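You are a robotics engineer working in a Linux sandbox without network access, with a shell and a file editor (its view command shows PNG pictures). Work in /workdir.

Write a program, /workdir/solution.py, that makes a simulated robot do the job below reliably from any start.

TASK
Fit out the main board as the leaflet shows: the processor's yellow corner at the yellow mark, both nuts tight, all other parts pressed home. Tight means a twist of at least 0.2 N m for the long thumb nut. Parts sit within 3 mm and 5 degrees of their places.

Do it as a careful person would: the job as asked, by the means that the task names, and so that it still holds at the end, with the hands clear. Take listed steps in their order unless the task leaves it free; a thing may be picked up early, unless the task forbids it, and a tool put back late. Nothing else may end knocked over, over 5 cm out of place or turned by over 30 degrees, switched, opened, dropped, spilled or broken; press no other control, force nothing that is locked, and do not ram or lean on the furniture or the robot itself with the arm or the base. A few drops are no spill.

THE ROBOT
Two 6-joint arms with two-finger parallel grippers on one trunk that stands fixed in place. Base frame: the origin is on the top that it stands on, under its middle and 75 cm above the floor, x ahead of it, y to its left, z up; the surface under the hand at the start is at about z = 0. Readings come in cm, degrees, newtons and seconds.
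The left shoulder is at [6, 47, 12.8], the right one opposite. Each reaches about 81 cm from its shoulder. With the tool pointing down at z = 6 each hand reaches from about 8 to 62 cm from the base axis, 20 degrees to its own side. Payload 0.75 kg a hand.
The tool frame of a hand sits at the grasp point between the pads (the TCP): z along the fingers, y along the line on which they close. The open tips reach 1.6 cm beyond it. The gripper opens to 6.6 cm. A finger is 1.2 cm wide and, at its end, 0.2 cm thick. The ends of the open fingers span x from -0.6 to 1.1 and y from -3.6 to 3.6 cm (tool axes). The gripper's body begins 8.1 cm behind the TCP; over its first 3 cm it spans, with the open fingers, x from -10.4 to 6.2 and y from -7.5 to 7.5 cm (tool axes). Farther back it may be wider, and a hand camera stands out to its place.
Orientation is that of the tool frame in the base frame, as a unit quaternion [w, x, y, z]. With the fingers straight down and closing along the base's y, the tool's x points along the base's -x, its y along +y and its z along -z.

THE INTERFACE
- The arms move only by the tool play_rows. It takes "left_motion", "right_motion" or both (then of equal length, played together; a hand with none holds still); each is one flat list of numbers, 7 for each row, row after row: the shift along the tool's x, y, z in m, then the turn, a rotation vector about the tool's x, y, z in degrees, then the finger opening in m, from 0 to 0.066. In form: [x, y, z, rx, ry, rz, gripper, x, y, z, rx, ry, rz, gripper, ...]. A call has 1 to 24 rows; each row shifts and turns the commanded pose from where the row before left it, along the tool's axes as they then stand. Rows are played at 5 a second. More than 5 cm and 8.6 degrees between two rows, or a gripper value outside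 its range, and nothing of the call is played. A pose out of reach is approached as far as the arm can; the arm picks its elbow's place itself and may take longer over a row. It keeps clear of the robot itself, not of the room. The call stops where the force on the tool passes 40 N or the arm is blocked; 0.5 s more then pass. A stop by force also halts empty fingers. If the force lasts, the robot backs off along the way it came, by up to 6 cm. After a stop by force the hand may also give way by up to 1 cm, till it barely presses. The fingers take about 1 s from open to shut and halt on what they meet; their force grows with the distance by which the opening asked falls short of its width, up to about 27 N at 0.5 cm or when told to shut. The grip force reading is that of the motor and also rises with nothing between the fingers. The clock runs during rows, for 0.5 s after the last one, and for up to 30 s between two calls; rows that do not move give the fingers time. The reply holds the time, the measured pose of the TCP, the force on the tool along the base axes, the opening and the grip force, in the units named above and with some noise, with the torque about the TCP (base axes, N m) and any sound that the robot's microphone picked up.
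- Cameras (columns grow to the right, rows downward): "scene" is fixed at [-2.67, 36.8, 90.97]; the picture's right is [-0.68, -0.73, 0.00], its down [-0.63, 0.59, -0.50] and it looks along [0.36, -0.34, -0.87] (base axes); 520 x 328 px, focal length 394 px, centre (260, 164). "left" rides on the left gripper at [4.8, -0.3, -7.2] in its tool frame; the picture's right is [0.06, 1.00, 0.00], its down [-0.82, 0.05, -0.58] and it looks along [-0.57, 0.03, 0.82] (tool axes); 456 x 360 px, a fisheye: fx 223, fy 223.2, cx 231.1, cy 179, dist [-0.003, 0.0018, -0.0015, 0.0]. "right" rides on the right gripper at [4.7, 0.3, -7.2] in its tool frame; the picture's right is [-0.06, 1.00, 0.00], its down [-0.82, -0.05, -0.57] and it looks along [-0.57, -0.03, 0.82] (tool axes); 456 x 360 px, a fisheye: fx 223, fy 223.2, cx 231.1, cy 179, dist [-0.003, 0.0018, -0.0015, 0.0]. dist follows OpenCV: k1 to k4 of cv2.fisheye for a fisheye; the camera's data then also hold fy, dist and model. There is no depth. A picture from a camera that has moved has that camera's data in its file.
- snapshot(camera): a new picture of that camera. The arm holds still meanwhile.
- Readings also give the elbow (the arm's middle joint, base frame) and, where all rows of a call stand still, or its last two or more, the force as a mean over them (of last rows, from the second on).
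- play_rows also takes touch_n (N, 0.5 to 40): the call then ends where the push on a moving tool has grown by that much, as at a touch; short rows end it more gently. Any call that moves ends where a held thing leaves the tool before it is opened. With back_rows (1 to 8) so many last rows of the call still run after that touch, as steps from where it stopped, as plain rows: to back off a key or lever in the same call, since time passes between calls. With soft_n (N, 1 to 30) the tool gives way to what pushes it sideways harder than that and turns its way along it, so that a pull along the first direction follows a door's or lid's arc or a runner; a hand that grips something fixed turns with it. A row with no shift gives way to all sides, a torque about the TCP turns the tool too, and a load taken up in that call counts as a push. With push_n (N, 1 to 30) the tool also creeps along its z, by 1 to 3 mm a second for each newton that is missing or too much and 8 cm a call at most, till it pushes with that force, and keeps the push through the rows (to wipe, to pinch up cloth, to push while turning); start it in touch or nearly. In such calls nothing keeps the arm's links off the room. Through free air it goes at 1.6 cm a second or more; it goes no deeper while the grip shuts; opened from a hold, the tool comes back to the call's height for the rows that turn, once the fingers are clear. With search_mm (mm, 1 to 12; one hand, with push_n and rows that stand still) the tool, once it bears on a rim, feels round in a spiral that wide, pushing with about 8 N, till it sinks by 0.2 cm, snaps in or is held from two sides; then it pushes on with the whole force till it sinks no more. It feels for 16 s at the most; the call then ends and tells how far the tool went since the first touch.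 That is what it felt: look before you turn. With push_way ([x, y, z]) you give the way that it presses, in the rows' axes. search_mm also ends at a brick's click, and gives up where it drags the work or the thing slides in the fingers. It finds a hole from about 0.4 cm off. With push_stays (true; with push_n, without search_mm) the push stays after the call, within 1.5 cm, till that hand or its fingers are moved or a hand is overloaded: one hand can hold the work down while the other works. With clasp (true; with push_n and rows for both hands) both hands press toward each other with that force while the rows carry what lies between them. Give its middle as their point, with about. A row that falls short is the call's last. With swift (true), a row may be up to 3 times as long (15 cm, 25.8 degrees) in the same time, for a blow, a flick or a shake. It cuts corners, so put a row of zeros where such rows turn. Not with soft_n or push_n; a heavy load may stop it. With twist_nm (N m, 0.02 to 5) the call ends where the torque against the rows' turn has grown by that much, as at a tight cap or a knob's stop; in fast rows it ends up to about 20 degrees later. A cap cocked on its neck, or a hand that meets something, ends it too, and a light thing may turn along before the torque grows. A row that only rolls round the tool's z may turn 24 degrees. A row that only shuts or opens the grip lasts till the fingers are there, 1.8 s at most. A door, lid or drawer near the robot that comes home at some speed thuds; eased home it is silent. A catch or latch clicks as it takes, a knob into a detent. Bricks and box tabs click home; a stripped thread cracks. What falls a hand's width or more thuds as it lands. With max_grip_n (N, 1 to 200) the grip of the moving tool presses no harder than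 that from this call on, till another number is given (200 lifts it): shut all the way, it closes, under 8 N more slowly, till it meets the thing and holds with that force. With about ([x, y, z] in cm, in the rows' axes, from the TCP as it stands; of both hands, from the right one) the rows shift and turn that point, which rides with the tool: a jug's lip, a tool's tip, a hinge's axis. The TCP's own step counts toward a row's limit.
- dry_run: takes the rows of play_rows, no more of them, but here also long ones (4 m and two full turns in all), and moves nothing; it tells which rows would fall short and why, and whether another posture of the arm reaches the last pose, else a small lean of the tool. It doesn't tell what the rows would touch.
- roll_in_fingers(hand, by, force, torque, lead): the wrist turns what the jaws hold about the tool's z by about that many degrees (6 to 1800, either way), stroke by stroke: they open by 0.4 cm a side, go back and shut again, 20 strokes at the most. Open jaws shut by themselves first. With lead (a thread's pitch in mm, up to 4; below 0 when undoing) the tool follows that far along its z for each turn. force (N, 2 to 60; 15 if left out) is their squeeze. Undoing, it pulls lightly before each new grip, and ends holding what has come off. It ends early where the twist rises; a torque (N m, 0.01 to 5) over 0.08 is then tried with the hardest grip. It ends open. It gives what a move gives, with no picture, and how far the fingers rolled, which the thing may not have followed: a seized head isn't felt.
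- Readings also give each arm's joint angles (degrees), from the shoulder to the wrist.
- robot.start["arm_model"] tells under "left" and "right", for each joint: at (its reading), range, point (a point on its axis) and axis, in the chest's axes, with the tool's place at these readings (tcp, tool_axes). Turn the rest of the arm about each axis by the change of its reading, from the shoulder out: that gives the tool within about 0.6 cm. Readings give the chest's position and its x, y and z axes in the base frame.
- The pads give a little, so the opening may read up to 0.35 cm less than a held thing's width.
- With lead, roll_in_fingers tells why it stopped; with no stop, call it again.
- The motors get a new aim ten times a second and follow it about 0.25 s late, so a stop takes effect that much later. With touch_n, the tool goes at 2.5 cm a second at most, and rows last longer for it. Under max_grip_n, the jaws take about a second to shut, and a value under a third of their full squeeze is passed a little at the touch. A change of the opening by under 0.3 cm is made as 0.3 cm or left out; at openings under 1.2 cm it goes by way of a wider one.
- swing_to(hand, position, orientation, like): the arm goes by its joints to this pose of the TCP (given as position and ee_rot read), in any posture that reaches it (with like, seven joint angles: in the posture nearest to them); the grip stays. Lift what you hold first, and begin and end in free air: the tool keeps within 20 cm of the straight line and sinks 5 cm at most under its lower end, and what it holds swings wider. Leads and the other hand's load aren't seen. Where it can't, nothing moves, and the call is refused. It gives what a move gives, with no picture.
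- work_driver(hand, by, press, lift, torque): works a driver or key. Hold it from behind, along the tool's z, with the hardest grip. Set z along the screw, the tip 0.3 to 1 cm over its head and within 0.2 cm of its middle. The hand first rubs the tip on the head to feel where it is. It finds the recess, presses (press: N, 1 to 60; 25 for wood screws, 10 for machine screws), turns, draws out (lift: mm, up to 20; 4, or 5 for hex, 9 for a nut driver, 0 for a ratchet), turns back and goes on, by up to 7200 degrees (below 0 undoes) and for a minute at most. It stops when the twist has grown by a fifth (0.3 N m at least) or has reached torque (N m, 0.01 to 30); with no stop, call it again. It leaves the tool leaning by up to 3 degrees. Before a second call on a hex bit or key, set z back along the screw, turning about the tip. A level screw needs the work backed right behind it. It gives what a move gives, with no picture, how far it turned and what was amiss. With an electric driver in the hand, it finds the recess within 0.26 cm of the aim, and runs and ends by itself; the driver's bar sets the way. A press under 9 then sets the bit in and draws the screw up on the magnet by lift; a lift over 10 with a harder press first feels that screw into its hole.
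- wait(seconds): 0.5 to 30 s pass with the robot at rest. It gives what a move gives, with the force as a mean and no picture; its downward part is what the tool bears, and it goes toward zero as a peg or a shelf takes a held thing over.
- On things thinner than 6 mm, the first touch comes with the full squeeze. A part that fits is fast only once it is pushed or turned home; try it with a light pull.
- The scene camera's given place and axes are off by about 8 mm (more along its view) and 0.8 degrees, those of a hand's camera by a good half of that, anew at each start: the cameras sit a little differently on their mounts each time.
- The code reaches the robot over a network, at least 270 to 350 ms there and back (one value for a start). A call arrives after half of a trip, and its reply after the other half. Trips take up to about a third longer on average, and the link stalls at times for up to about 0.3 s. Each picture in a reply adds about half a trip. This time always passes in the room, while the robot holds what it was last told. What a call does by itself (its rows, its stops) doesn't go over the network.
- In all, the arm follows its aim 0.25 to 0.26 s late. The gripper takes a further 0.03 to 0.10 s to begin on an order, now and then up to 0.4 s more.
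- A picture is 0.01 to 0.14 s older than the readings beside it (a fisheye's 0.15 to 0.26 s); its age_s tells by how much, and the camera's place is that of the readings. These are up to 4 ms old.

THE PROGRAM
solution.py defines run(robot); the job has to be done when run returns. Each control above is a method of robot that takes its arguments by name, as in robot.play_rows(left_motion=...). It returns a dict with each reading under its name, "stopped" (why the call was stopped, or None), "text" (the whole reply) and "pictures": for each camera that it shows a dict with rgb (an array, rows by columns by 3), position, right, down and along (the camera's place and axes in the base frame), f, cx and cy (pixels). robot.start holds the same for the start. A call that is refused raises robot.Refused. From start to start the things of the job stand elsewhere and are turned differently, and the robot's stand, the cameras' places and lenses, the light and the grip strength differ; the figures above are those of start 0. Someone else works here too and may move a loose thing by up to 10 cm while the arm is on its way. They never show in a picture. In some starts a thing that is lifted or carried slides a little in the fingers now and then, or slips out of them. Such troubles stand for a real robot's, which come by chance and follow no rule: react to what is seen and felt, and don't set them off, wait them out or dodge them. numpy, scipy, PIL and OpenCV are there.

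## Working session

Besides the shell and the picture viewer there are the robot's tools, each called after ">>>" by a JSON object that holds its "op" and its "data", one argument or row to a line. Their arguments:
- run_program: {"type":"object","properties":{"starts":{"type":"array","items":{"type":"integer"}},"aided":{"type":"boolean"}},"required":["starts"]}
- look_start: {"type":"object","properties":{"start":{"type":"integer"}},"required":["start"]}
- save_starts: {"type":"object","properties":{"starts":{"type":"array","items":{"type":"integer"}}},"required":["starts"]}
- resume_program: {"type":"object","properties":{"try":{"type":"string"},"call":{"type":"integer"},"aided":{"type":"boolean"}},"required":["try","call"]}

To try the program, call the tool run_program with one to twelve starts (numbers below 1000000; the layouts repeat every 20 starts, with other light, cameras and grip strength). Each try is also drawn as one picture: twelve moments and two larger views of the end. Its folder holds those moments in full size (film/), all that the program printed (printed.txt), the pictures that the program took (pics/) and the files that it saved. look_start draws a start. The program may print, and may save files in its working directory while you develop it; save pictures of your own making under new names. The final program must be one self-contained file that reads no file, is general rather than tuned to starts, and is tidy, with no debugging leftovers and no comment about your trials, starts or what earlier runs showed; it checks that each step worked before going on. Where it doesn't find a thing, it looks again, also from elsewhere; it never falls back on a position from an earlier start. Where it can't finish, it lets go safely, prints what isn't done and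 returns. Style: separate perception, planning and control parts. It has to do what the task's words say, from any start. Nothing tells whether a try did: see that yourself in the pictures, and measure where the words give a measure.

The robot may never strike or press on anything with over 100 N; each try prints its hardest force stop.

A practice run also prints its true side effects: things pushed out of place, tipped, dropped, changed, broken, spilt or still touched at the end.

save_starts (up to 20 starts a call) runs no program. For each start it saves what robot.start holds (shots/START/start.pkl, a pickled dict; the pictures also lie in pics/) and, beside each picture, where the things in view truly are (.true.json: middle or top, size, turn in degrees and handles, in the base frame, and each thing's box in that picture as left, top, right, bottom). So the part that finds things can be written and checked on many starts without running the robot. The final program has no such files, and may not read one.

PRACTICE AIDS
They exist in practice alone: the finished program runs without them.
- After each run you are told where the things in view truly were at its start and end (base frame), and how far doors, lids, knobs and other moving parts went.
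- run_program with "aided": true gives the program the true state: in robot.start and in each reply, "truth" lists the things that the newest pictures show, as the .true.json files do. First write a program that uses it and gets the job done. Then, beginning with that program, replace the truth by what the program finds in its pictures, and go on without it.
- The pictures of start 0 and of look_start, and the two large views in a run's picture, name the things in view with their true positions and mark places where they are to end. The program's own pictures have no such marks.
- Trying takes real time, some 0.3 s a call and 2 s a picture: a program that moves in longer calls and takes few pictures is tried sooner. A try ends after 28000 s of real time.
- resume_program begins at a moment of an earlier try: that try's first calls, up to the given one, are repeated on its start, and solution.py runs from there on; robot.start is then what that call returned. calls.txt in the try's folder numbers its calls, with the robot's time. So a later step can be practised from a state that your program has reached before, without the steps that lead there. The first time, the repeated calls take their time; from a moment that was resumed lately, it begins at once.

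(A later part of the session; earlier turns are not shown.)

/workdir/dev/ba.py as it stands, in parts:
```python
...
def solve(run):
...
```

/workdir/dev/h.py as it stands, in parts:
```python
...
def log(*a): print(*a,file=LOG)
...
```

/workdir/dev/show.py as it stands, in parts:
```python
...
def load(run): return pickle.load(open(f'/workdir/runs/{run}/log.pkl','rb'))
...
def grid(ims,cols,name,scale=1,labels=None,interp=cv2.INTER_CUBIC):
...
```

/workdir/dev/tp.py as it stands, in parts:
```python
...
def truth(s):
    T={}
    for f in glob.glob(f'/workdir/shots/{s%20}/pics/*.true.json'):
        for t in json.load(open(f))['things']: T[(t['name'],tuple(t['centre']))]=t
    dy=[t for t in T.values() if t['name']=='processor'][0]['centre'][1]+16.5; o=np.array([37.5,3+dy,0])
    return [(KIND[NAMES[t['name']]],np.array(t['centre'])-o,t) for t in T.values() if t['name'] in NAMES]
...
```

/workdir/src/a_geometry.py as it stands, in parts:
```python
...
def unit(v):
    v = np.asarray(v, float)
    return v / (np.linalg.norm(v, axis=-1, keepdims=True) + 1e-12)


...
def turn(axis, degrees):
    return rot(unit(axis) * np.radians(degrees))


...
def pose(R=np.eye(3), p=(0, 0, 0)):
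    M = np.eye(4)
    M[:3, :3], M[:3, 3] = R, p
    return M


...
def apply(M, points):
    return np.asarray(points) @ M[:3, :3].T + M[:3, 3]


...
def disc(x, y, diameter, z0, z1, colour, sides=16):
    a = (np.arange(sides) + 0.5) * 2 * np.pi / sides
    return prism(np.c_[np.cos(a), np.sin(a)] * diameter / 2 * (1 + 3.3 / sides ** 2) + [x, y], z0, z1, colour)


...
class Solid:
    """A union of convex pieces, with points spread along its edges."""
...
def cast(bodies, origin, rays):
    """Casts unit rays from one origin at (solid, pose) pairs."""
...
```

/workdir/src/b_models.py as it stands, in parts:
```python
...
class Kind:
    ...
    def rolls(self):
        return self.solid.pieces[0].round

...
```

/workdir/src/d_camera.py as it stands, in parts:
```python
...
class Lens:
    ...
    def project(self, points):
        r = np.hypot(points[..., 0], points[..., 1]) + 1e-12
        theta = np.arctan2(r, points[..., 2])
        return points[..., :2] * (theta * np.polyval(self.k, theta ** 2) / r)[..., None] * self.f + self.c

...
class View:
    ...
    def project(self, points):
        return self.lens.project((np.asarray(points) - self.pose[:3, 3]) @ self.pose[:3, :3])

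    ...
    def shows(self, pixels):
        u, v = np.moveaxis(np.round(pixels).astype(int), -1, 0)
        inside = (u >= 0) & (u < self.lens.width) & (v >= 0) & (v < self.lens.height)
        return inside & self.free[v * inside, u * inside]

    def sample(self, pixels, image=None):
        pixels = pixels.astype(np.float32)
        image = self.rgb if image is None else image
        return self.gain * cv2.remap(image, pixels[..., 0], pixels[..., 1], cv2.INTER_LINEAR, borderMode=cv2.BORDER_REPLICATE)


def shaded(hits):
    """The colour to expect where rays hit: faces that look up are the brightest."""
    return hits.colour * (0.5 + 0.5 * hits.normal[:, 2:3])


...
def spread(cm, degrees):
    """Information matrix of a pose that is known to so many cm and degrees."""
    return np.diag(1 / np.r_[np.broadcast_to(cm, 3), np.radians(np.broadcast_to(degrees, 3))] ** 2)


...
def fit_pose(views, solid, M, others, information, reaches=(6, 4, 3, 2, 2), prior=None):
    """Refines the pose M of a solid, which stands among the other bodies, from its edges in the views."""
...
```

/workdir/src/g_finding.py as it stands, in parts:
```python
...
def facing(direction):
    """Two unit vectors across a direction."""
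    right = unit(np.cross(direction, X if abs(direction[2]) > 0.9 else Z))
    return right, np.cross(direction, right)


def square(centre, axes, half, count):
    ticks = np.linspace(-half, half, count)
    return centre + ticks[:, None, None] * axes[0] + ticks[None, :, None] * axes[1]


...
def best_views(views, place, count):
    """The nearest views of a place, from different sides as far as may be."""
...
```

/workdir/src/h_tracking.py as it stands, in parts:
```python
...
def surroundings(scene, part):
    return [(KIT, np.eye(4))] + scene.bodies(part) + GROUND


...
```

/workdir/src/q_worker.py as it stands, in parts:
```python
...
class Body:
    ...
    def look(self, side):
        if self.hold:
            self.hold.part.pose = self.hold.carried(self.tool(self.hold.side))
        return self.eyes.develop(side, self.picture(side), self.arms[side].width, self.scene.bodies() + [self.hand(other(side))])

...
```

```bash
cd /workdir/dev; cat h.py full.py eng.py tp.py lg.sh sheet.py t20.py
```

```text
"""harness: logging proxy, checkpoints"""
from st import *
import eng, traceback, resource
LOG=open('log.txt','a',buffering=1)
def log(*a): print(*a,file=LOG)
CUR={}
class Proxy:
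    def __init__(s,robot,n=0): s.r=robot; s.n=n; s.start=robot.start; s.Refused=robot.Refused; s.t=0
    def __getattr__(s,name):
        f=getattr(s.r,name)
        def g(**k):
            t0=time.time(); r=f(**k); CUR[name]=CUR.get(name,0)+time.time()-t0; s.n+=1; s.truth=r.get('truth') or getattr(s,'truth',None); s.last=r; s.t=r.get('time_s',s.t)
            o={a:(len(b)//7 if a.endswith('motion') else b) for a,b in k.items() if a!='push_way'}
            extra=[l for l in r['text'].split('\n') if l.strip() and 'joints allow' not in l and not l.startswith('stopped') and not any(l.startswith(p) for p in ('time_s','left_','right_','chest','stops so far','stopped in'))] if name!='snapshot' else []
            if extra or r.get('stopped') or 'push_n' in k: log(f'   [{s.n}] {name} {o} {(r.get("stopped") or "").replace("the commanded pose is now the measured one","SYNC")} ',' / '.join(extra)[:400])
            return r
        return g
def checkpoint(W,name,**extra):
    r=W.robot; W.robot=None
    for a in W.arms.values(): a.robot=None; a.reply={k:v for k,v in a.reply.items() if k not in('pictures',)}
    pickle.dump((W,r.n,extra),open(f'cp_{name}.pkl','wb')); log('CHECKPOINT',name,'call',r.n)
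    W.robot=r
    for a in W.arms.values(): a.robot=r
def restore(robot,path):
    W,n,extra=pickle.load(open(path,'rb')); W.robot=Proxy(robot,n)
    for a in W.arms.values(): a.robot=W.robot
    return W,extra
def desc(m):
    T=m.site@m.grasp.poses[0]; return f"{m.action[:5]} {m.side[0]} w{m.grasp.widths[0]:.1f} t{np.degrees(np.arccos(-T[2,2])):.0f}{'lo' if T[2,0]<-0.2 else ''} c{m.cost:.1f}"+(f" @{m.site[0,3]:.0f},{m.site[1,3]:.0f} up{m.site[2,:3].round(1).tolist()}" if m.action=='stage' else '')
def fmt(d): return '[%.2f %.2f %.2f | %.1f %.1f %.1f]'%(*d[:3],*np.degrees(d[3:]))
SHOTS=[]
def shot(W,view,part,label):
    SHOTS.append((overlay(view,[(part.kind.solid,part.pose)],surroundings(W.scene,part),2,part.middle(),75 if part.kind.solid.radius<4.5 else 130)[::1],label))
    ims=[cv2.resize(i,(300,300),interpolation=cv2.INTER_AREA) for i,_ in SHOTS[-1:]]; im=ims[0].copy(); cv2.putText(im,f'{W.robot.n} {label}',(3,13),0,0.45,(255,0,0),1)
    os.makedirs('shots',exist_ok=True); cv2.imwrite(f'shots/{W.robot.n:04d}.png',im[...,::-1]); SHOTS.clear()
_look=Body.look
def look2(self,side):
    v=_look(self,side); CUR['view']=v; CUR['W']=self; return v
Body.look=look2
_confirm=eng.confirm
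def tr(W,part):
    T=getattr(W.robot,'truth',None)
    if not T or 'o' not in CUR: return ''
    T=T['things'] if isinstance(T,dict) else T
    c=[t for t in T if KIND.get(NAMES.get(t['name'])) is part.kind]
    if not c: return 'T-'
    t=min(c,key=lambda t:np.linalg.norm(np.array(t['centre'])-CUR['o']-part.middle())); d=part.middle()-np.array(t['centre'])+CUR['o']
    return 'T err[%.2f %.2f %.2f] yaw %d/%.0f tilt %d/%.0f'%(*d,t['yaw'],np.degrees(np.arctan2(part.pose[1,0],part.pose[0,0])),t['tilt'],np.degrees(np.arccos(min(1,part.pose[2,2]))))
START=int(os.getcwd().split('start')[-1]) if 'start' in os.getcwd() else 0
CUR['o']=np.array([37.5,3+{4:-5,5:-5,12:-10,14:-10,17:-10,19:-10,18:10}.get(START%20,0),0])
def confirm2(scene,part,view):
    M=part.pose; r=_confirm(scene,part,view); log('  confirm',r,part.sure,'located',view.located,fmt(difference(part.pose,M)),tr(CUR['W'],part)); shot(CUR['W'],view,part,'confirm'); return r
eng.confirm=confirm=confirm2
_update=Hold.update
def update2(self,scene,view,tool):
    r=_update(self,scene,view,tool); log(f'  held {r} sup {self.fit.support:.2f} n {self.fit.count} located {view.located}',fmt(self.change) if r else '',f'w {CUR["W"].arms[self.side].width:.2f}',tr(CUR['W'],self.part)); shot(CUR['W'],view,self.part,'held'); return r
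Hold.update=update2
_glide=Body.glide
def glide2(self,side,M,*a,**k):
    _glide(self,side,M,*a,**k); log(f'   glide {self.robot.n} err',fmt(difference(self.tool(side),M)),'F',self.arms[side].reply[side+'_force'])
Body.glide=glide2

def observe(W,side,target,label,n=1,dist=13,half=2.5,taken=None):
    taken=[] if taken is None else taken; ims=[]
    for i in range(n):
        g=viewpoint(W.eyes,W.room(),side,W.arms[side].q,np.array(target,float),dist,taken,W.rng,-0.5,2.0)
        W.swing(side,g); v=W.look(side); taken.append(unit(v.pose[:3,3]-target)); snap(W,v,target,label,half)
def snap(W,v,target,label,half=2.5):
    im=np.clip(look(v,target,half,300),0,255).astype(np.uint8); cv2.putText(im,f'{W.robot.n} {label}',(3,13),0,0.45,(255,0,0),1)
    os.makedirs('shots',exist_ok=True); cv2.imwrite(f'shots/{W.robot.n:04d}.png',im[...,::-1])

def wrap(cls,name,before=None,after=None):
    f=getattr(cls,name)
    def g(self,*a,**k):
        if before: before(self,*a,**k)
        r=f(self,*a,**k)
        if after: after(self,r,*a,**k)
        return r
    setattr(cls,name,g)
for _n in ('onward','pick','fasten'): wrap(Planner,_n,None,lambda P,m,*a:(log(' >',CUR['W'].robot.n,desc(m) if m else 'NO MOVE'),CUR.update(site=m.site) if m else 0))
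def _held(): W=CUR['W']; return fmt(difference(W.hold.carried(W.tool(W.hold.side)),CUR['site'])) if W.hold else ''
def _tip(A): return (apply(CUR['W'].tool(A.side),TIP)-CUR['site'][:3,3]).round(2)
wrap(Arm,'seek',lambda A,*a,**k:log('   seek from',_held()),lambda A,r,*a,**k:log('   sought to',_held(),A.snapped))
wrap(Fitter,'wriggle',lambda W,s:log('   wriggle from',_held()),lambda W,r,s:log('   wriggled to',_held(),W.arms[W.hold.side].snapped))
wrap(Arm,'torque',None,lambda A,r:log('   torque %.2f q6 %.0f w %.2f'%(r,np.degrees(A.q[5]),A.width),tr(CUR['W'],CUR['part'])))
wrap(Arm,'bear',None,lambda A,r,g,f:log('   bore',f,'to',_held() or _tip(A),A.snapped))
wrap(Arm,'twist',None,lambda A,r,*a,**k:log('   twist',r,'q6 %.0f'%np.degrees(A.q[5]),_tip(A),'w',A.width,A.reply[A.side+'_ft_torque'][2],tr(CUR['W'],CUR['part'])))
wrap(Body,'trim',None,lambda W,r,side,grip,goal,*a:log('   trim',W.robot.n,fmt(difference(W.tool(side)@inv(grip),goal))))
wrap(Job,'bring_home',lambda W,p,*a:CUR.update(part=p,W=W))
wrap(Body,'locate',lambda W,p:None if p.sure else log(' > locate',W.robot.n,p.place),lambda W,r,p:log('  at',p.middle().round(2),'up',p.pose[2,:3].round(2),p.sure))
SL=[]
_follow=Arm.follow
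def follow2(A,path,*a,**k):
    q0=A.q.copy(); r=_follow(A,path,*a,**k)
    if r:
        with open('follow.pkl','ab') as f: pickle.dump((A.robot.n,A.side,q0,np.array(path[-2:]),A.aim.copy(),A.q.copy(),A.bias.copy(),A.chain.load(A.q)),f)
    return r
Arm.follow=follow2
eng.print=lambda *a:log('!!',CUR['W'].robot.n,*a)
def steps(W,names=None,first=0):
    for i,(n,k,s) in enumerate(STEPS):
        if i<first or (names and i not in names): continue
        log('STEP',i,n,'call',W.robot.n,'t',W.robot.t,time.strftime('%H:%M:%S'),'rss %d cpu %.0f rows %.0f snap %.0f'%(resource.getrusage(0).ru_maxrss/1024,time.process_time(),CUR.get('play_rows',0),CUR.get('snapshot',0))); checkpoint(W,str(i))
        if not W.install(n,k,shift(s)):
            log('FAILED',n); break
def guarded(f):
    def run(robot):
        try: f(robot)
        except Exception: log(traceback.format_exc())
    return run
import sys; sys.path.insert(0,'/workdir/dev')
from h import *
@guarded
def run(robot):
    W=Job(Proxy(robot)); CUR['W']=W; W.SETBACKS=5
    W.explore(); steps(W)
    for s in SIDES: W.park(s)
    log('END',W.robot.n,W.robot.t,time.strftime('%H:%M:%S'),'rss %d cpu %.0f'%(resource.getrusage(0).ru_maxrss/1024,time.process_time()))
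"""exec the src pieces into this namespace, plus dev helpers"""
import glob as _g, pickle, sys, time, os
os.environ.setdefault('OPENBLAS_NUM_THREADS','1'); os.environ.setdefault('OMP_NUM_THREADS','1')
for _f in sorted(_g.glob('/workdir/src/[a-z]_*.py')): exec(compile(open(_f).read(),_f,'exec'))
sys.path.insert(0,'/workdir/dev')
from show import grid, load, snaps
np.set_printoptions(precision=3,suppress=True,linewidth=170)
def overlay(view,bodies,others=[],scale=3,centre=None,half=60,cols=[(255,0,0),(0,255,0),(255,0,255),(0,255,255)]):
    im=np.clip(view.rgb*view.gain,0,255).astype(np.uint8); o=np.zeros(2)
    if centre is not None:
        c=view.project(np.array(centre,float)) if len(centre)==3 else np.array(centre); o=np.round(c)-half
        im=cv2.warpAffine(im,np.array([[1,0,-o[0]],[0,1,-o[1]]],float),(2*half,2*half))
    im=cv2.resize(im,None,fx=scale,fy=scale,interpolation=cv2.INTER_CUBIC)
    for k,(s,M) in enumerate(bodies):
        e=visible_edges(view,s,M,others+[b for j,b in enumerate(bodies) if j!=k]); uv=(view.project(apply(M,s.points[e.index]))-o+0.5)*scale-0.5
        for u,v in np.round(uv).astype(int):
            if 0<=u<im.shape[1]-1 and 0<=v<im.shape[0]-1: im[v:v+1+(scale>2),u:u+1+(scale>2)]=cols[k%len(cols)]
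    return im
def fit_shape(build,P,obs,free,iters=(3,2,2,1.5,1.5),sig=0.1,pose_info=None,spacing=0.15):
    """obs: list of [views, M, others]; poses refined too. P dict is updated."""
    P0=dict(P)
    for reach in iters:
        S=Solid(build(P),spacing); D=[]
        for k in free:
            c=np.vstack([p.corners for p in build({**P,k:P[k]+0.001})]); d=(c-S.corners)/0.001
            D.append(d[S.ends[:,0]]*(1-S.share)+d[S.ends[:,1]]*S.share)
        D=np.array(D); n=len(free); H=np.eye(n)/sig**2; g=np.array([P0[k]-P[k] for k in free])/sig**2; rs=[]
        for ob in obs:
            views,M,others=ob[:3]
            if pose_info is not None: M=ob[1]=fit_pose(views,S,M,others,pose_info,(reach,reach)).pose
            Hl=np.zeros((n+6,n+6)); gl=np.zeros(n+6)
            for v in views:
                e=visible_edges(v,S,M,others); pts,gr,off,w=measure_edges(v,S,M,e,reach)
                J=np.hstack([np.einsum('knc,nc->nk',D[:,e.index],gr@M[:3,:3]),gr,np.cross(pts-M[:3,3],gr)])
                w=w/(1+(off/(0.4*reach))**2)**2/0.49; Hl+=J.T@(J*w[:,None]); gl+=J.T@(w*off); rs.append(np.abs(off[w>0.1]))
            A=Hl[n:,n:]+(pose_info if pose_info is not None else np.eye(6)*1e12)
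            H+=Hl[:n,:n]-Hl[:n,n:]@np.linalg.solve(A,Hl[n:,:n]); g+=gl[:n]-Hl[:n,n:]@np.linalg.solve(A,gl[n:])
        st=np.linalg.solve(H,g)
        for k,s in zip(free,st): P[k]=P[k]+1.3*s
    sd=np.sqrt(np.diag(np.linalg.inv(H)))
    print('med px',np.median(np.concatenate(rs)).round(3),' '.join(f'{k}={P[k]:.3f}'+('?' if s>0.02 else '') for k,s in zip(free,sd)))
    return P
def ortho(views,x0,x1,y0,y1,z,cell=0.05,ticks=2,best=True):
    """rows: x from x1 (top) down to x0; columns y from y1 (left) to y0"""
    xs=np.arange(x1,x0,-cell); ys=np.arange(y1,y0,-cell); P=np.dstack(np.meshgrid(xs,ys,[z],indexing='ij')); out=np.zeros(P.shape,np.float32); sc=np.full(P.shape[:2],-1e9)
    for v in views:
        uv=v.project(P); d=v.pose[:3,3]-P; r=np.linalg.norm(d,axis=-1); s=np.where(v.shows(uv),(d[...,2]/r)**4/r,-1e9); m=s>sc
        out[m]=v.gain*cv2.remap(v.rgb,uv[...,0].astype(np.float32),uv[...,1].astype(np.float32),cv2.INTER_CUBIC)[m]; sc[m]=s[m]
    out=np.clip(out,0,255).astype(np.uint8)
    for x in np.arange(np.ceil(x0/ticks)*ticks,x1,ticks):
        r=int(round((x1-x)/cell)); cv2.putText(out,f'{x:g}',(0,r+4),0,0.4,(255,0,0),1)
        for y in np.arange(np.ceil(y0/ticks)*ticks,y1,ticks):
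            c=int(round((y1-y)/cell)); out[max(r-1,0):r+1,max(c-1,0):c+1]=(255,0,0)
    for y in np.arange(np.ceil(y0/ticks)*ticks,y1,ticks): cv2.putText(out,f'{y:g}',(int((y1-y)/cell)-8,out.shape[0]-3),0,0.4,(255,0,0),1)
    return out
def save(im,name): cv2.imwrite(f'/workdir/v/{name}.png',np.clip(im,0,255).astype(np.uint8)[...,::-1])
def look(v,c,half=2.0,n=240,up=(0,0,1)):
    c=np.asarray(c,float); a=unit(c-v.pose[:3,3]); u=np.array(up,float)
    if abs(a@u)>0.97: u=np.array([1.,0,0])
    r=unit(np.cross(a,u)); d=np.cross(a,r); g=np.linspace(-half,half,n)
    uv=v.project(c+g[None,:,None]*r+g[:,None,None]*d).astype(np.float32)
    return v.gain*cv2.remap(v.rgb,uv[...,0],uv[...,1],cv2.INTER_CUBIC)
def dump_views(B,name):
    L=B.eyes.lenses
    pickle.dump(dict(lens={s:dict(f=L[s].f[0],fy=L[s].f[1],cx=L[s].c[0],cy=L[s].c[1],dist=L[s].k[:-1][::-1]) for s in SIDES},
      views=[('left' if v.lens is L['left'] else 'right',v.rgb.astype(np.float16),v.pose,np.packbits(v.free),v.located) for v in B.views],cal=(B.eyes.calibration.x,B.eyes.calibration.stand,B.eyes.calibration.mounts,B.eyes.calibration.records)),open(name,'wb'))
def load_views(name):
    D=pickle.load(open(name,'rb')); L={s:Lens({**D['lens'][s],'rgb':D['views'][0][1]}) for s in SIDES}; V=[]
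    for s,rgb,M,fr,loc in D['views']:
        v=View(rgb.astype(np.float32),L[s],M,np.unpackbits(fr).reshape(rgb.shape[:2])>0,loc); v.side=s; V.append(v)
    return V,D
import sys,json,glob; sys.path.insert(0,'/workdir/dev')
from eng import *
NAMES={'processor':'processor','heat sink':'heat sink','processor fan':'fan','long thumb nut':'first nut','blue memory module':'first memory module','green network card':'green card','red sound card':'red card','chipset cooler':'chipset cooler','black beeper':'beeper','orange firmware module':'orange module','purple security module':'purple module','teal flash module':'teal module','yellow loopback plug':'first yellow plug','white loopback plug':'white plug'}
KIND={n:k for n,k,_ in STEPS}; NAME={}
for n,k,_ in STEPS: NAME.setdefault(k,n.replace('first ',''))
def truth(s):
    T={}
    for f in glob.glob(f'/workdir/shots/{s%20}/pics/*.true.json'):
        for t in json.load(open(f))['things']: T[(t['name'],tuple(t['centre']))]=t
    dy=[t for t in T.values() if t['name']=='processor'][0]['centre'][1]+16.5; o=np.array([37.5,3+dy,0])
    return [(KIND[NAMES[t['name']]],np.array(t['centre'])-o,t) for t in T.values() if t['name'] in NAMES]
def surveys(): return sorted(glob.glob('/workdir/runs/00[89]*/survey.pkl'),key=lambda f:int(f.split('start')[1].split('/')[0]))
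if __name__=='__main__':
  for f in surveys():
    s=int(f.split('start')[1].split('/')[0])
    if str(s) not in sys.argv[1:]: continue
    V,D=load_views(f); S=Scene(); S.map_ground(V); T=truth(s); kinds=list(NAME); rng=np.random.default_rng(0); t=time.time()
    P=likely_places(S,V,kinds,4); print(s,'places',round(time.time()-t,1)); B=[(KIT,np.eye(4))]+GROUND; H=cv2.erode(S.floor,np.ones((3,3)))
    for k in kinds:
        t=time.time(); out=[]
        for p in P[k]:
            g=sight(k,p,V,B,H,rng)
            if g is None: out.append('-'); continue
            m=apply(g.pose,k.middle()); d=min([np.linalg.norm(m-c) for kk,c,_ in T if kk is k]+[99])
            out.append(f"{'*' if d<1 else ''}({m[0]:.0f},{m[1]:.0f}) {g.colour:.2f} {g.edges:.2f}"+(f' d{d:.2f}' if d<1 else ''))
        print('  ',NAME[k][:10].ljust(10),' | '.join(out),round(time.time()-t,1))
#!/bin/bash
# usage: lg.sh RUN [all]
f=$(ls -d /workdir/runs/$1*|head -1)/log.txt
if [ -z "$2" ]; then grep -v "^   trim\|^   glide\|^CHECKPOINT" $f; else grep -v "^CHECKPOINT" $f; fi | sed -e "s/stopped in row [0-9]* ([a-z]* hand): //; s/it sank and bears again, or is held from two sides/SANK/; s/the [a-z]* tool went since the first touch/went/; s/play_rows //; s/'[a-z]*_motion': [0-9]*, //; s/located True//; s/True sup//; s/'//g" | cut -c1-${W:-170}
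import sys,glob,cv2,numpy as np
from show import grid
run=glob.glob(f'/workdir/runs/{sys.argv[1]}*')[0]; a,b=(int(sys.argv[2]),int(sys.argv[3])) if len(sys.argv)>2 else (0,9999)
fs=[f for f in sorted(glob.glob(run+'/shots/*.png')) if a<=int(f[-8:-4])<=b][:24]
grid([cv2.imread(f)[...,::-1] for f in fs],min(6,len(fs)),'a',labels=['']*99)
import os; os.chdir('/tmp'); import sys; sys.path.insert(0,'/workdir/dev')
from h import *
ims=[];lab=[]
for s in (1,2,4,6,7,9):
    W,n,x=pickle.load(open(f'/workdir/runs/022_start{s}/cp_0.pkl','rb')); T=truth(s); out=[]
    for p in W.scene.parts:
        if p.pose is None: out.append(NAME[p.kind]+' MISSING'); continue
        m=p.middle(); d=min([np.linalg.norm(m-c) for kk,c,_ in T if kk is p.kind]+[99])
        if not p.sure or 0.2<d<99: out.append(f"{NAME[p.kind][:8]} {p.sure} d{d:.2f}")
    print(s,out)
    V=list({id(v):v for p in W.scene.parts for v in p.views}.values()); c=[c for k,c,_ in T if k is STEPS[2][1]][0]
    for v in best_views(V,c,3): ims.append(np.clip(look(v,c,2.2,300),0,255).astype(np.uint8)); lab.append(str(s))
grid(ims,6,'a',labels=lab)
```

```bash
cd /workdir/dev; cat > t21.py <<'E'
import os; os.chdir('/tmp'); import sys; sys.path.insert(0,'/workdir/dev')
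from h import *
ims=[];lab=[]
for s in (1,2,4,6,7,9):
    W,n,x=pickle.load(open(f'/workdir/runs/022_start{s}/cp_0.pkl','rb')); T=truth(s); p=W.scene.parts[1]
    V=list({id(v):v for p in W.scene.parts for v in p.views}.values()); c,t=[(c,t) for k,c,t in T if k is STEPS[1][1]][0]
    print(s,{k:v for k,v in t.items() if k not in('name','box')},p.pose[2,:3].round(2))
    for v in best_views(V,c,3): ims.append(np.clip(look(v,c,1.8,240),0,255).astype(np.uint8)); lab.append(str(s))
grid(ims,6,'a',labels=lab)
for s in range(20): print(s,[(t['yaw'],t['tilt']) for k,c,t in truth(s) if k is STEPS[1][1]][:1],end='; ')
E
python3 t21.py; cat st.py show.py | head -40; ls /workdir/runs | tr '\n' ' '; df -h /workdir | tail -1
```

```text
1 {'centre': [41.3, 18.5, 1.5], 'size': [1.4, 1.4, 2.1], 'yaw': -23.0, 'tilt': 90, 'foot_top_z': [0.7, 2.3]} [-0.99  0.14 -0.01]
2 {'centre': [55.9, 22.1, 0.7], 'size': [1.4, 1.4, 2.1], 'yaw': -145.0, 'tilt': 90, 'foot_top_z': [0.0, 1.4]} [ 0.94  0.34 -0.  ]
4 {'centre': [54.5, 14.2, 0.7], 'size': [1.4, 1.4, 2.1], 'yaw': -84.0, 'tilt': 90, 'foot_top_z': [0.0, 1.4]} [-0.04  1.    0.  ]
6 {'centre': [29.1, 20.2, 1.5], 'size': [1.4, 1.4, 2.1], 'yaw': -111.0, 'tilt': 90, 'foot_top_z': [0.7, 2.3]} [-0.76  0.65 -0.01]
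7 {'centre': [49.3, 21.8, 1.5], 'size': [1.4, 1.4, 2.1], 'yaw': -11.0, 'tilt': 90, 'foot_top_z': [0.8, 2.2]} [-0.81 -0.59  0.01]
9 {'centre': [50.9, 12.9, 1.5], 'size': [1.4, 1.4, 2.1], 'yaw': -112.0, 'tilt': 90, 'foot_top_z': [0.7, 2.3]} [-0.98  0.17 -0.  ]
0 [(50.0, 90)]; 1 [(-23.0, 90)]; 2 [(-145.0, 90)]; 3 [(-80.0, 90)]; 4 [(-84.0, 90)]; 5 [(-15.0, 90)]; 6 [(-111.0, 90)]; 7 [(-11.0, 90)]; 8 [(-11.0, 90)]; 9 [(-112.0, 90)]; 10 [(-29.0, 90)]; 11 [(-169.0, 90)]; 12 [(-65.0, 90)]; 13 [(10.0, 90)]; 14 [(27.0, 90)]; 15 [(-66.0, 90)]; 16 [(96.0, 90)]; 17 [(-118.0, 90)]; 18 [(-117.0, 90)]; 19 [(-37.0, 90)]; """pickling of program state, kinds by reference"""
from tp import *
import copyreg,eng
KINDS=[k for _,k,_ in STEPS]
def kind_at(i): return KINDS[i]
copyreg.pickle(Kind,lambda k:(kind_at,(KINDS.index(k),)))
def lens_of(f,c,k,shape): return Lens(dict(f=f[0],fy=f[1],cx=c[0],cy=c[1],dist=k[:-1][::-1],rgb=np.zeros(shape)))
copyreg.pickle(Lens,lambda L:(lens_of,(L.f,L.c,L.k,(L.height,L.width))))
import numpy as np, cv2, pickle
def load(run): return pickle.load(open(f'/workdir/runs/{run}/log.pkl','rb'))
def snaps(log): return [e for e in log if e[0]=='snap']
def grid(ims,cols,name,scale=1,labels=None,interp=cv2.INTER_CUBIC):
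    ims=[cv2.resize(np.ascontiguousarray(i),None,fx=scale,fy=scale,interpolation=interp) if scale!=1 else np.ascontiguousarray(i).copy() for i in ims]
    h=max(i.shape[0] for i in ims); w=max(i.shape[1] for i in ims); rows=-(-len(ims)//cols)
    M=np.zeros((rows*h,cols*w,3),np.uint8)
    for k,i in enumerate(ims):
        if i.ndim==2: i=np.dstack([i]*3)
        i=np.clip(i,0,255).astype(np.uint8).copy()
        cv2.putText(i,str(labels[k] if labels else k),(3,13),0,0.45,(255,0,0),1)
        M[k//cols*h:k//cols*h+i.shape[0],k%cols*w:k%cols*w+i.shape[1]]=i
    cv2.imwrite(f'/workdir/v/{name}.png',M[...,::-1])
def lookat(c,X,half=2.0,n=240,up=(0,0,1),interp=cv2.INTER_CUBIC):
    """virtual pinhole crop around X"""
    X=np.asarray(X,float); a=X-c.M[:3,3]; a/=np.linalg.norm(a); u=np.array(up,float)
    if abs(a@u)>0.97: u=np.array([1.,0,0])
    r=np.cross(a,u); r/=np.linalg.norm(r); d=np.cross(a,r); g=np.linspace(-half,half,n)
    P=X+g[None,:,None]*r+g[:,None,None]*d; uv=c.proj(P).astype(np.float32)
    return cv2.remap(c.rgb,uv[...,0],uv[...,1],interp)
002_start0 003_start0 003_start1 003_start2 004_start10 004_start12 004_start14 004_start4 005_start0 005_start14 005_start4 006_start0 007_start0 007_start1 008_start0 008_start12 009_start1 009_start14 009_start17 009_start18 009_start3 009_start4 009_start7 009_start9 010_start0 011_start0 011_start1 012_start0 013_start0 014_start0 015_start0 016_start5 016_start6 017_start0 018_start1 018_start3 019_start1 020_start1 021_start1 022_start1 022_start2 022_start4 022_start6 022_start7 022_start9 /dev/vda        252G  3.3G   78G   5% /
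```

View /workdir/v/a.png

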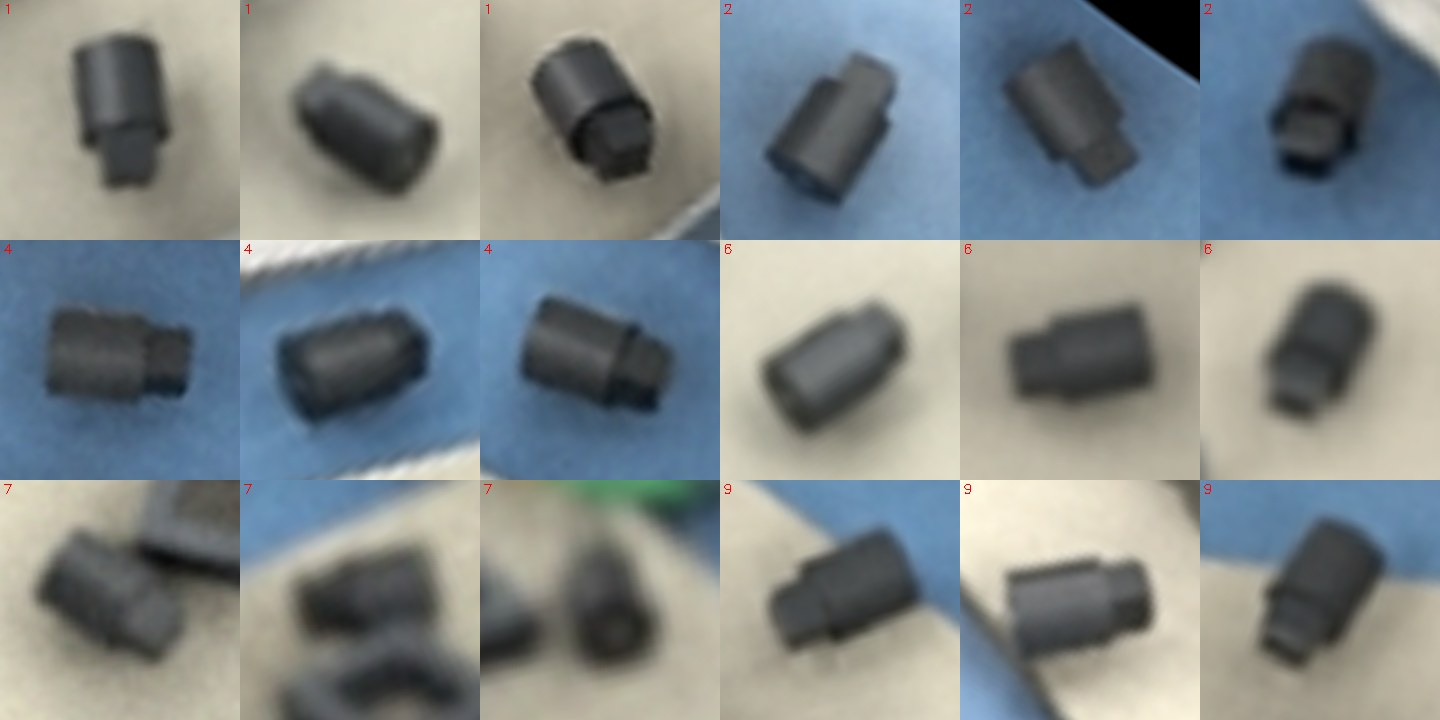

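```bash
cd /workdir/dev; cat > t22.py <<'E'
import os; os.chdir('/tmp'); import sys; sys.path.insert(0,'/workdir/dev')
from h import *
def misfit(view,solid,M,bodies,centre):
    eye=view.pose[:3,3]; pts=square(centre,facing(unit(centre-eye)),1.2,48); px=view.project(pts); ok=view.shows(px).ravel()
    hits=cast([(solid,M)]+bodies,eye,unit(pts-eye).reshape(-1,3)); own=(hits.body==0)[:,None]
    x,y=np.meshgrid(*[np.linspace(-1,1,48)]*2); back=np.c_[np.ones(48*48),x.ravel(),y.ravel()]
    F=np.c_[own,own*hits.normal,~own*back,~own*shaded(hits)[:,:1]/200].astype(np.float32)
    blur=np.linalg.norm(centre-eye)/view.lens.f[0]/0.05
    F=cv2.GaussianBlur(F.reshape(48,48,-1),(0,0),blur).reshape(48*48,-1)[ok]; seen=view.sample(px).reshape(-1,3)[ok]
    r=seen-F@np.linalg.solve(F.T@F+1e-3*np.eye(F.shape[1]),F.T@seen)
    return np.log((r**2).mean()+4)
for s in (1,2,4,6,7,9):
    W,n,x=pickle.load(open(f'/workdir/runs/022_start{s}/cp_0.pkl','rb')); p=W.scene.parts[1]; B=surroundings(W.scene,p)
    M=p.pose@pose(turn(Z,np.degrees(np.arctan2(p.pose[2,1],p.pose[2,0])))); rolls=np.arange(-45,45,5); t=time.time()
    E=np.array([[misfit(v,p.kind.solid,M@pose(turn(Z,a)),B,apply(M,0.4*Z)) for a in rolls] for v in p.views])
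    S=[fit_pose(p.views,p.kind.solid,M@pose(turn(Z,a)),B,spread(0.05,1),(2,2)).support for a in rolls]
    print(s,'render',rolls[E.argmin(1)],'all',rolls[E.sum(0).argmin()],np.ptp(E,axis=1).round(2),'edges',rolls[np.argmax(S)],np.round([min(S),max(S)],2),round(time.time()-t,1))
E
python3 t22.py
```

```text
1 render [ 10  20  15 -20] all 10 [0.2  0.34 0.32 0.23] edges 10 [0.7  0.79] 0.3
2 render [ -5  10   5 -10] all -5 [0.97 0.49 0.16 0.7 ] edges 0 [0.6  0.68] 0.2
4 render [20 -5 10 10] all 10 [0.96 0.51 0.69 0.95] edges 5 [0.66 0.82] 0.2
6 render [-15 -35  10  25] all 10 [0.33 0.48 0.11 0.15] edges 0 [0.71 0.77] 0.3
7 render [ 0  0 -5 20] all 0 [0.25 0.4  0.04 0.04] edges -35 [0.62 0.68] 0.3
9 render [ 5 10  5 25] all 5 [0.65 0.64 0.25 0.86] edges 10 [0.6  0.73] 0.3
```

```bash
cd /workdir/dev; cat > t22.py <<'E'
import os; os.chdir('/tmp'); import sys; sys.path.insert(0,'/workdir/dev')
from h import *
def misfit(view,solid,M,bodies,centre):
    n=64; eye=view.pose[:3,3]; pts=square(centre,facing(unit(centre-eye)),1.3,n); px=view.project(pts); ok=view.shows(px).ravel()
    hits=cast([(solid,M)]+bodies,eye,unit(pts-eye).reshape(-1,3)); own=(hits.body==0)[:,None]
    x,y=np.meshgrid(*[np.linspace(-1,1,n)]*2); back=np.c_[np.ones(n*n),x.ravel(),y.ravel()]
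    F=np.c_[own,own*hits.normal,~own*back,~own*shaded(hits)[:,:1]/200].astype(np.float32)
    blur=np.linalg.norm(centre-eye)/view.lens.f[0]/0.04
    F=cv2.GaussianBlur(F.reshape(n,n,-1),(0,0),blur); m=F[...,0]
    F=np.dstack([F,*np.gradient(m),cv2.Laplacian(m,-1),np.hypot(*np.gradient(m))][:NF]).reshape(n*n,-1)[ok].astype(float); seen=view.sample(px).reshape(-1,3)[ok]
    r=seen-F@np.linalg.solve(F.T@F+1e-3*np.eye(F.shape[1]),F.T@seen)
    return np.log((r**2).mean()+4)
Ws=[pickle.load(open(f'/workdir/runs/022_start{s}/cp_0.pkl','rb'))[0] for s in (1,2,4,6,7,9)]
for NF,w in ((4,0.8),(5,0.8),(5,0.86),(4,0.86),(5,0.92)):
  S=Solid([disc(0, 0, 1.38, 0.68, 2.08, BLACK, 24), box(0, 0, w,w, 0, 0.68, BLACK)],0.1); out=[]; tot=0
  for W in Ws:
    p=W.scene.parts[1]; B=surroundings(W.scene,p)
    M=p.pose@pose(turn(Z,np.degrees(np.arctan2(p.pose[2,1],p.pose[2,0])))); rolls=np.arange(-45,45,5); t=time.time()
    M=fit_pose(p.views,S,M,B,spread(0.05,1),(2,2)).pose
    E=np.array([[misfit(v,S,M@pose(turn(Z,a)),B,apply(M,0.4*Z)) for a in rolls] for v in p.views]); tot+=E.sum(0).min()
    out.append(f'{rolls[E.argmin(1)]} {rolls[E.sum(0).argmin()]}')
  print(NF,w,round(tot,2),' | '.join(out))
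E
python3 t22.py
```

```text
4 0.8 110.93 [ 20  20  10 -15] 15 | [ -5  15   5 -10] -5 | [15  0 10 10] 5 | [ 25 -30  10  30] 10 | [ -5 -10 -10  20] -10 | [ 0 10  0 20] 10
5 0.8 110.05 [ 25  20  10 -15] 15 | [ -5  25   5 -10] -5 | [15  0 10 10] 10 | [ 25 -30  10  30] 10 | [  5   5 -10  20] 5 | [ 0 10  0 20] 10
5 0.86 110.44 [ 25  20  15 -25] 15 | [ -5   0   5 -10] -5 | [20 -5 10 10] 10 | [ 35 -40  10  35] 20 | [  5   0 -25  20] 5 | [ 5  5 10 25] 10
4 0.86 111.6 [ 10  20  15 -25] 10 | [-15   0   5 -10] -5 | [ 5  5 10 10] 10 | [ 35 -40  10  30] 20 | [-10 -20 -25  20] -10 | [ 5  5 10 35] 10
5 0.92 111.39 [ 10  25  15 -15] 15 | [-15  -5   0 -10] -5 | [20 -5 10 10] 10 | [40 40  5 35] 40 | [  5 -15 -25  15] -10 | [15 40 15 30] 15
```

```bash
cd /workdir/dev; for s in 4 6 9; do echo == $s; W=130 ./lg.sh 022_start$s | sed -n '/STEP 1/,$p' | head -24; done; ls ../runs/022_start4/pics | head -5
```

```text
== 4
== 6
STEP 1 beeper call 61 t 124.5 14:15:01 rss 215 cpu 24 rows 89 snap 45
  at [-8.4  17.26  1.47] up [-0.76  0.65 -0.01] True
 > 61 pick l w1.4 t31 c3.0
  confirm True True  [0.01 -0.01 0.00 | 1.7 -0.7 -0.1] T err[0.01 0.05 -0.03] yaw -111/-111 tilt 90/91
  held  0.66 n 51  [-0.01 0.01 -0.01 | -6.2 0.4 -3.3] w 1.27 T err[0.02 -0.02 -0.08] yaw -110/-111 tilt 90/90
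 > 70 seat l w1.4 t60lo c2.3
  held  0.66 n 50  [-0.01 0.01 0.00 | -2.0 -0.0 -0.7] w 1.27 T err[-0.02 -0.08 -0.03] yaw 46/92 tilt 0/1
   wriggle from [-0.04 -0.00 1.08 | -0.0 0.5 -0.2]
   wriggled to [-0.03 -0.13 0.66 | -1.1 0.7 0.2] False
  held  0.76 n 39 located False [-0.03 -0.00 -0.02 | -1.0 -3.0 -0.1] w 1.27 T err[0.04 -0.12 0.03] yaw 45/91 tilt 2/4
   seek from [-0.03 -0.21 0.73 | -3.1 3.0 1.1]
   [82] {push_n: 9, search_mm: 3}   went: [-0.01, -0.03, -0.06]
   sought to [-0.05 -0.26 0.73 | -2.8 3.7 1.4] False
  held  0.68 n 45 located False [0.03 0.00 -0.15 | 0.2 0.3 -0.1] w 1.27 T err[0.15 -0.08 0.07] yaw 45/91 tilt 1/4
!! 84 beeper: the part did not find its socket
  held  0.70 n 47  [-0.05 -0.01 0.03 | -0.2 0.9 -0.3] w 1.27 T err[0.03 -0.07 0.04] yaw 45/91 tilt 1/3
 > 86 seat l w1.4 t59lo c3.5
  held  0.69 n 48  [0.01 0.00 0.03 | -0.1 0.5 0.1] w 1.27 T err[-0.00 0.00 0.01] yaw 43/90 tilt 2/0
   wriggle from [0.02 0.02 1.17 | 0.1 0.1 -0.2]
   wriggled to [0.00 -0.16 0.67 | -1.1 0.5 0.3] False
  held  0.72 n 38 located False [-0.01 -0.01 -0.02 | 0.3 0.4 -0.1] w 1.27 T err[0.06 -0.10 -0.01] yaw 43/90 tilt 2/1
   seek from [0.04 -0.15 0.69 | -0.7 0.3 0.0]
   [95] {push_n: 9, search_mm: 3}   went: [0.0, -0.03, -0.03]
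   sought to [0.01 -0.19 0.67 | -0.4 1.1 0.6] False
== 9
000_left.json
000_left.png
000_right.json
000_right.png
000_scene.json
```

```bash
cd /workdir/dev; ls ../runs/022_start6/pics | grep png | sed -n 20,40p | tr '\n' ' '; ls ../runs/022_start6/shots | tr '\n' ' '; for s in 1 2 7; do echo; ls ../runs/022_start$s/shots | head -12 | tr '\n' ' '; grep -h "STEP 1\|> .* pick" ../runs/022_start$s/log.txt | head -3 | cut -c1-50; done
```

```text
047_right.png 050_right.png 053_right.png 056_right.png 063_right.png 066_right.png 076_right.png 081_left.png 088_left.png 091_left.png 101_left.png 105_left.png 107_left.png 109_left.png 117_left.png 121_left.png 123_left.png 127_left.png 134_left.png 136_left.png 142_left.png 0044.png 0050.png 0052.png 0061.png 0064.png 0070.png 0072.png 0081.png 0084.png 0086.png 0088.png 0094.png 0097.png 0099.png 0102.png 0108.png 0110.png 0116.png 0118.png 0123.png 0126.png 0128.png 0131.png 0137.png 0143.png 0149.png 0152.png 0157.png 0161.png 
0044.png 0050.png 0052.png 0062.png 0065.png 0075.png  > 42 pick r w3.8 t2 c1.8

0045.png 0051.png 0054.png 0064.png 0067.png 0077.png 0081.png 0088.png 0091.png 0097.png 0099.png 0105.png  > 42 pick r w3.8 t1 c1.8
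STEP 1 beeper call 88 t 197.2 14:16:16 rss 215 cpu
 > 88 pick l w1.4 t5 c4.9

0045.png 0051.png 0053.png 0060.png 0063.png 0069.png 0072.png 0078.png 0081.png 0087.png 0090.png 0097.png  > 42 pick r w3.8 t1 c1.9
STEP 1 beeper call 60 t 130.7 14:15:09 rss 210 cpu
 > 60 pick l w1.4 t21 c6.2
```

```bash
cd /workdir/dev; cat > t23.py <<'E'
import glob,cv2,numpy as np
from show import grid
ims=[];lab=[]
for s in (6,7,2):
    fs=sorted(glob.glob(f'/workdir/runs/022_start{s}/pics/*_left.png')); fs=[f for f in fs if int(f.split('/')[-1][:3])>(70 if s!=2 else 110)][:4]
    for f in fs: ims.append(cv2.resize(cv2.imread(f)[110:290,140:320,::-1],None,fx=2,fy=2,interpolation=cv2.INTER_CUBIC)); lab.append(f'{s} '+f.split('/')[-1])
grid(ims,4,'a',labels=lab)
E
python3 t23.py
```

```text
(no output)
```

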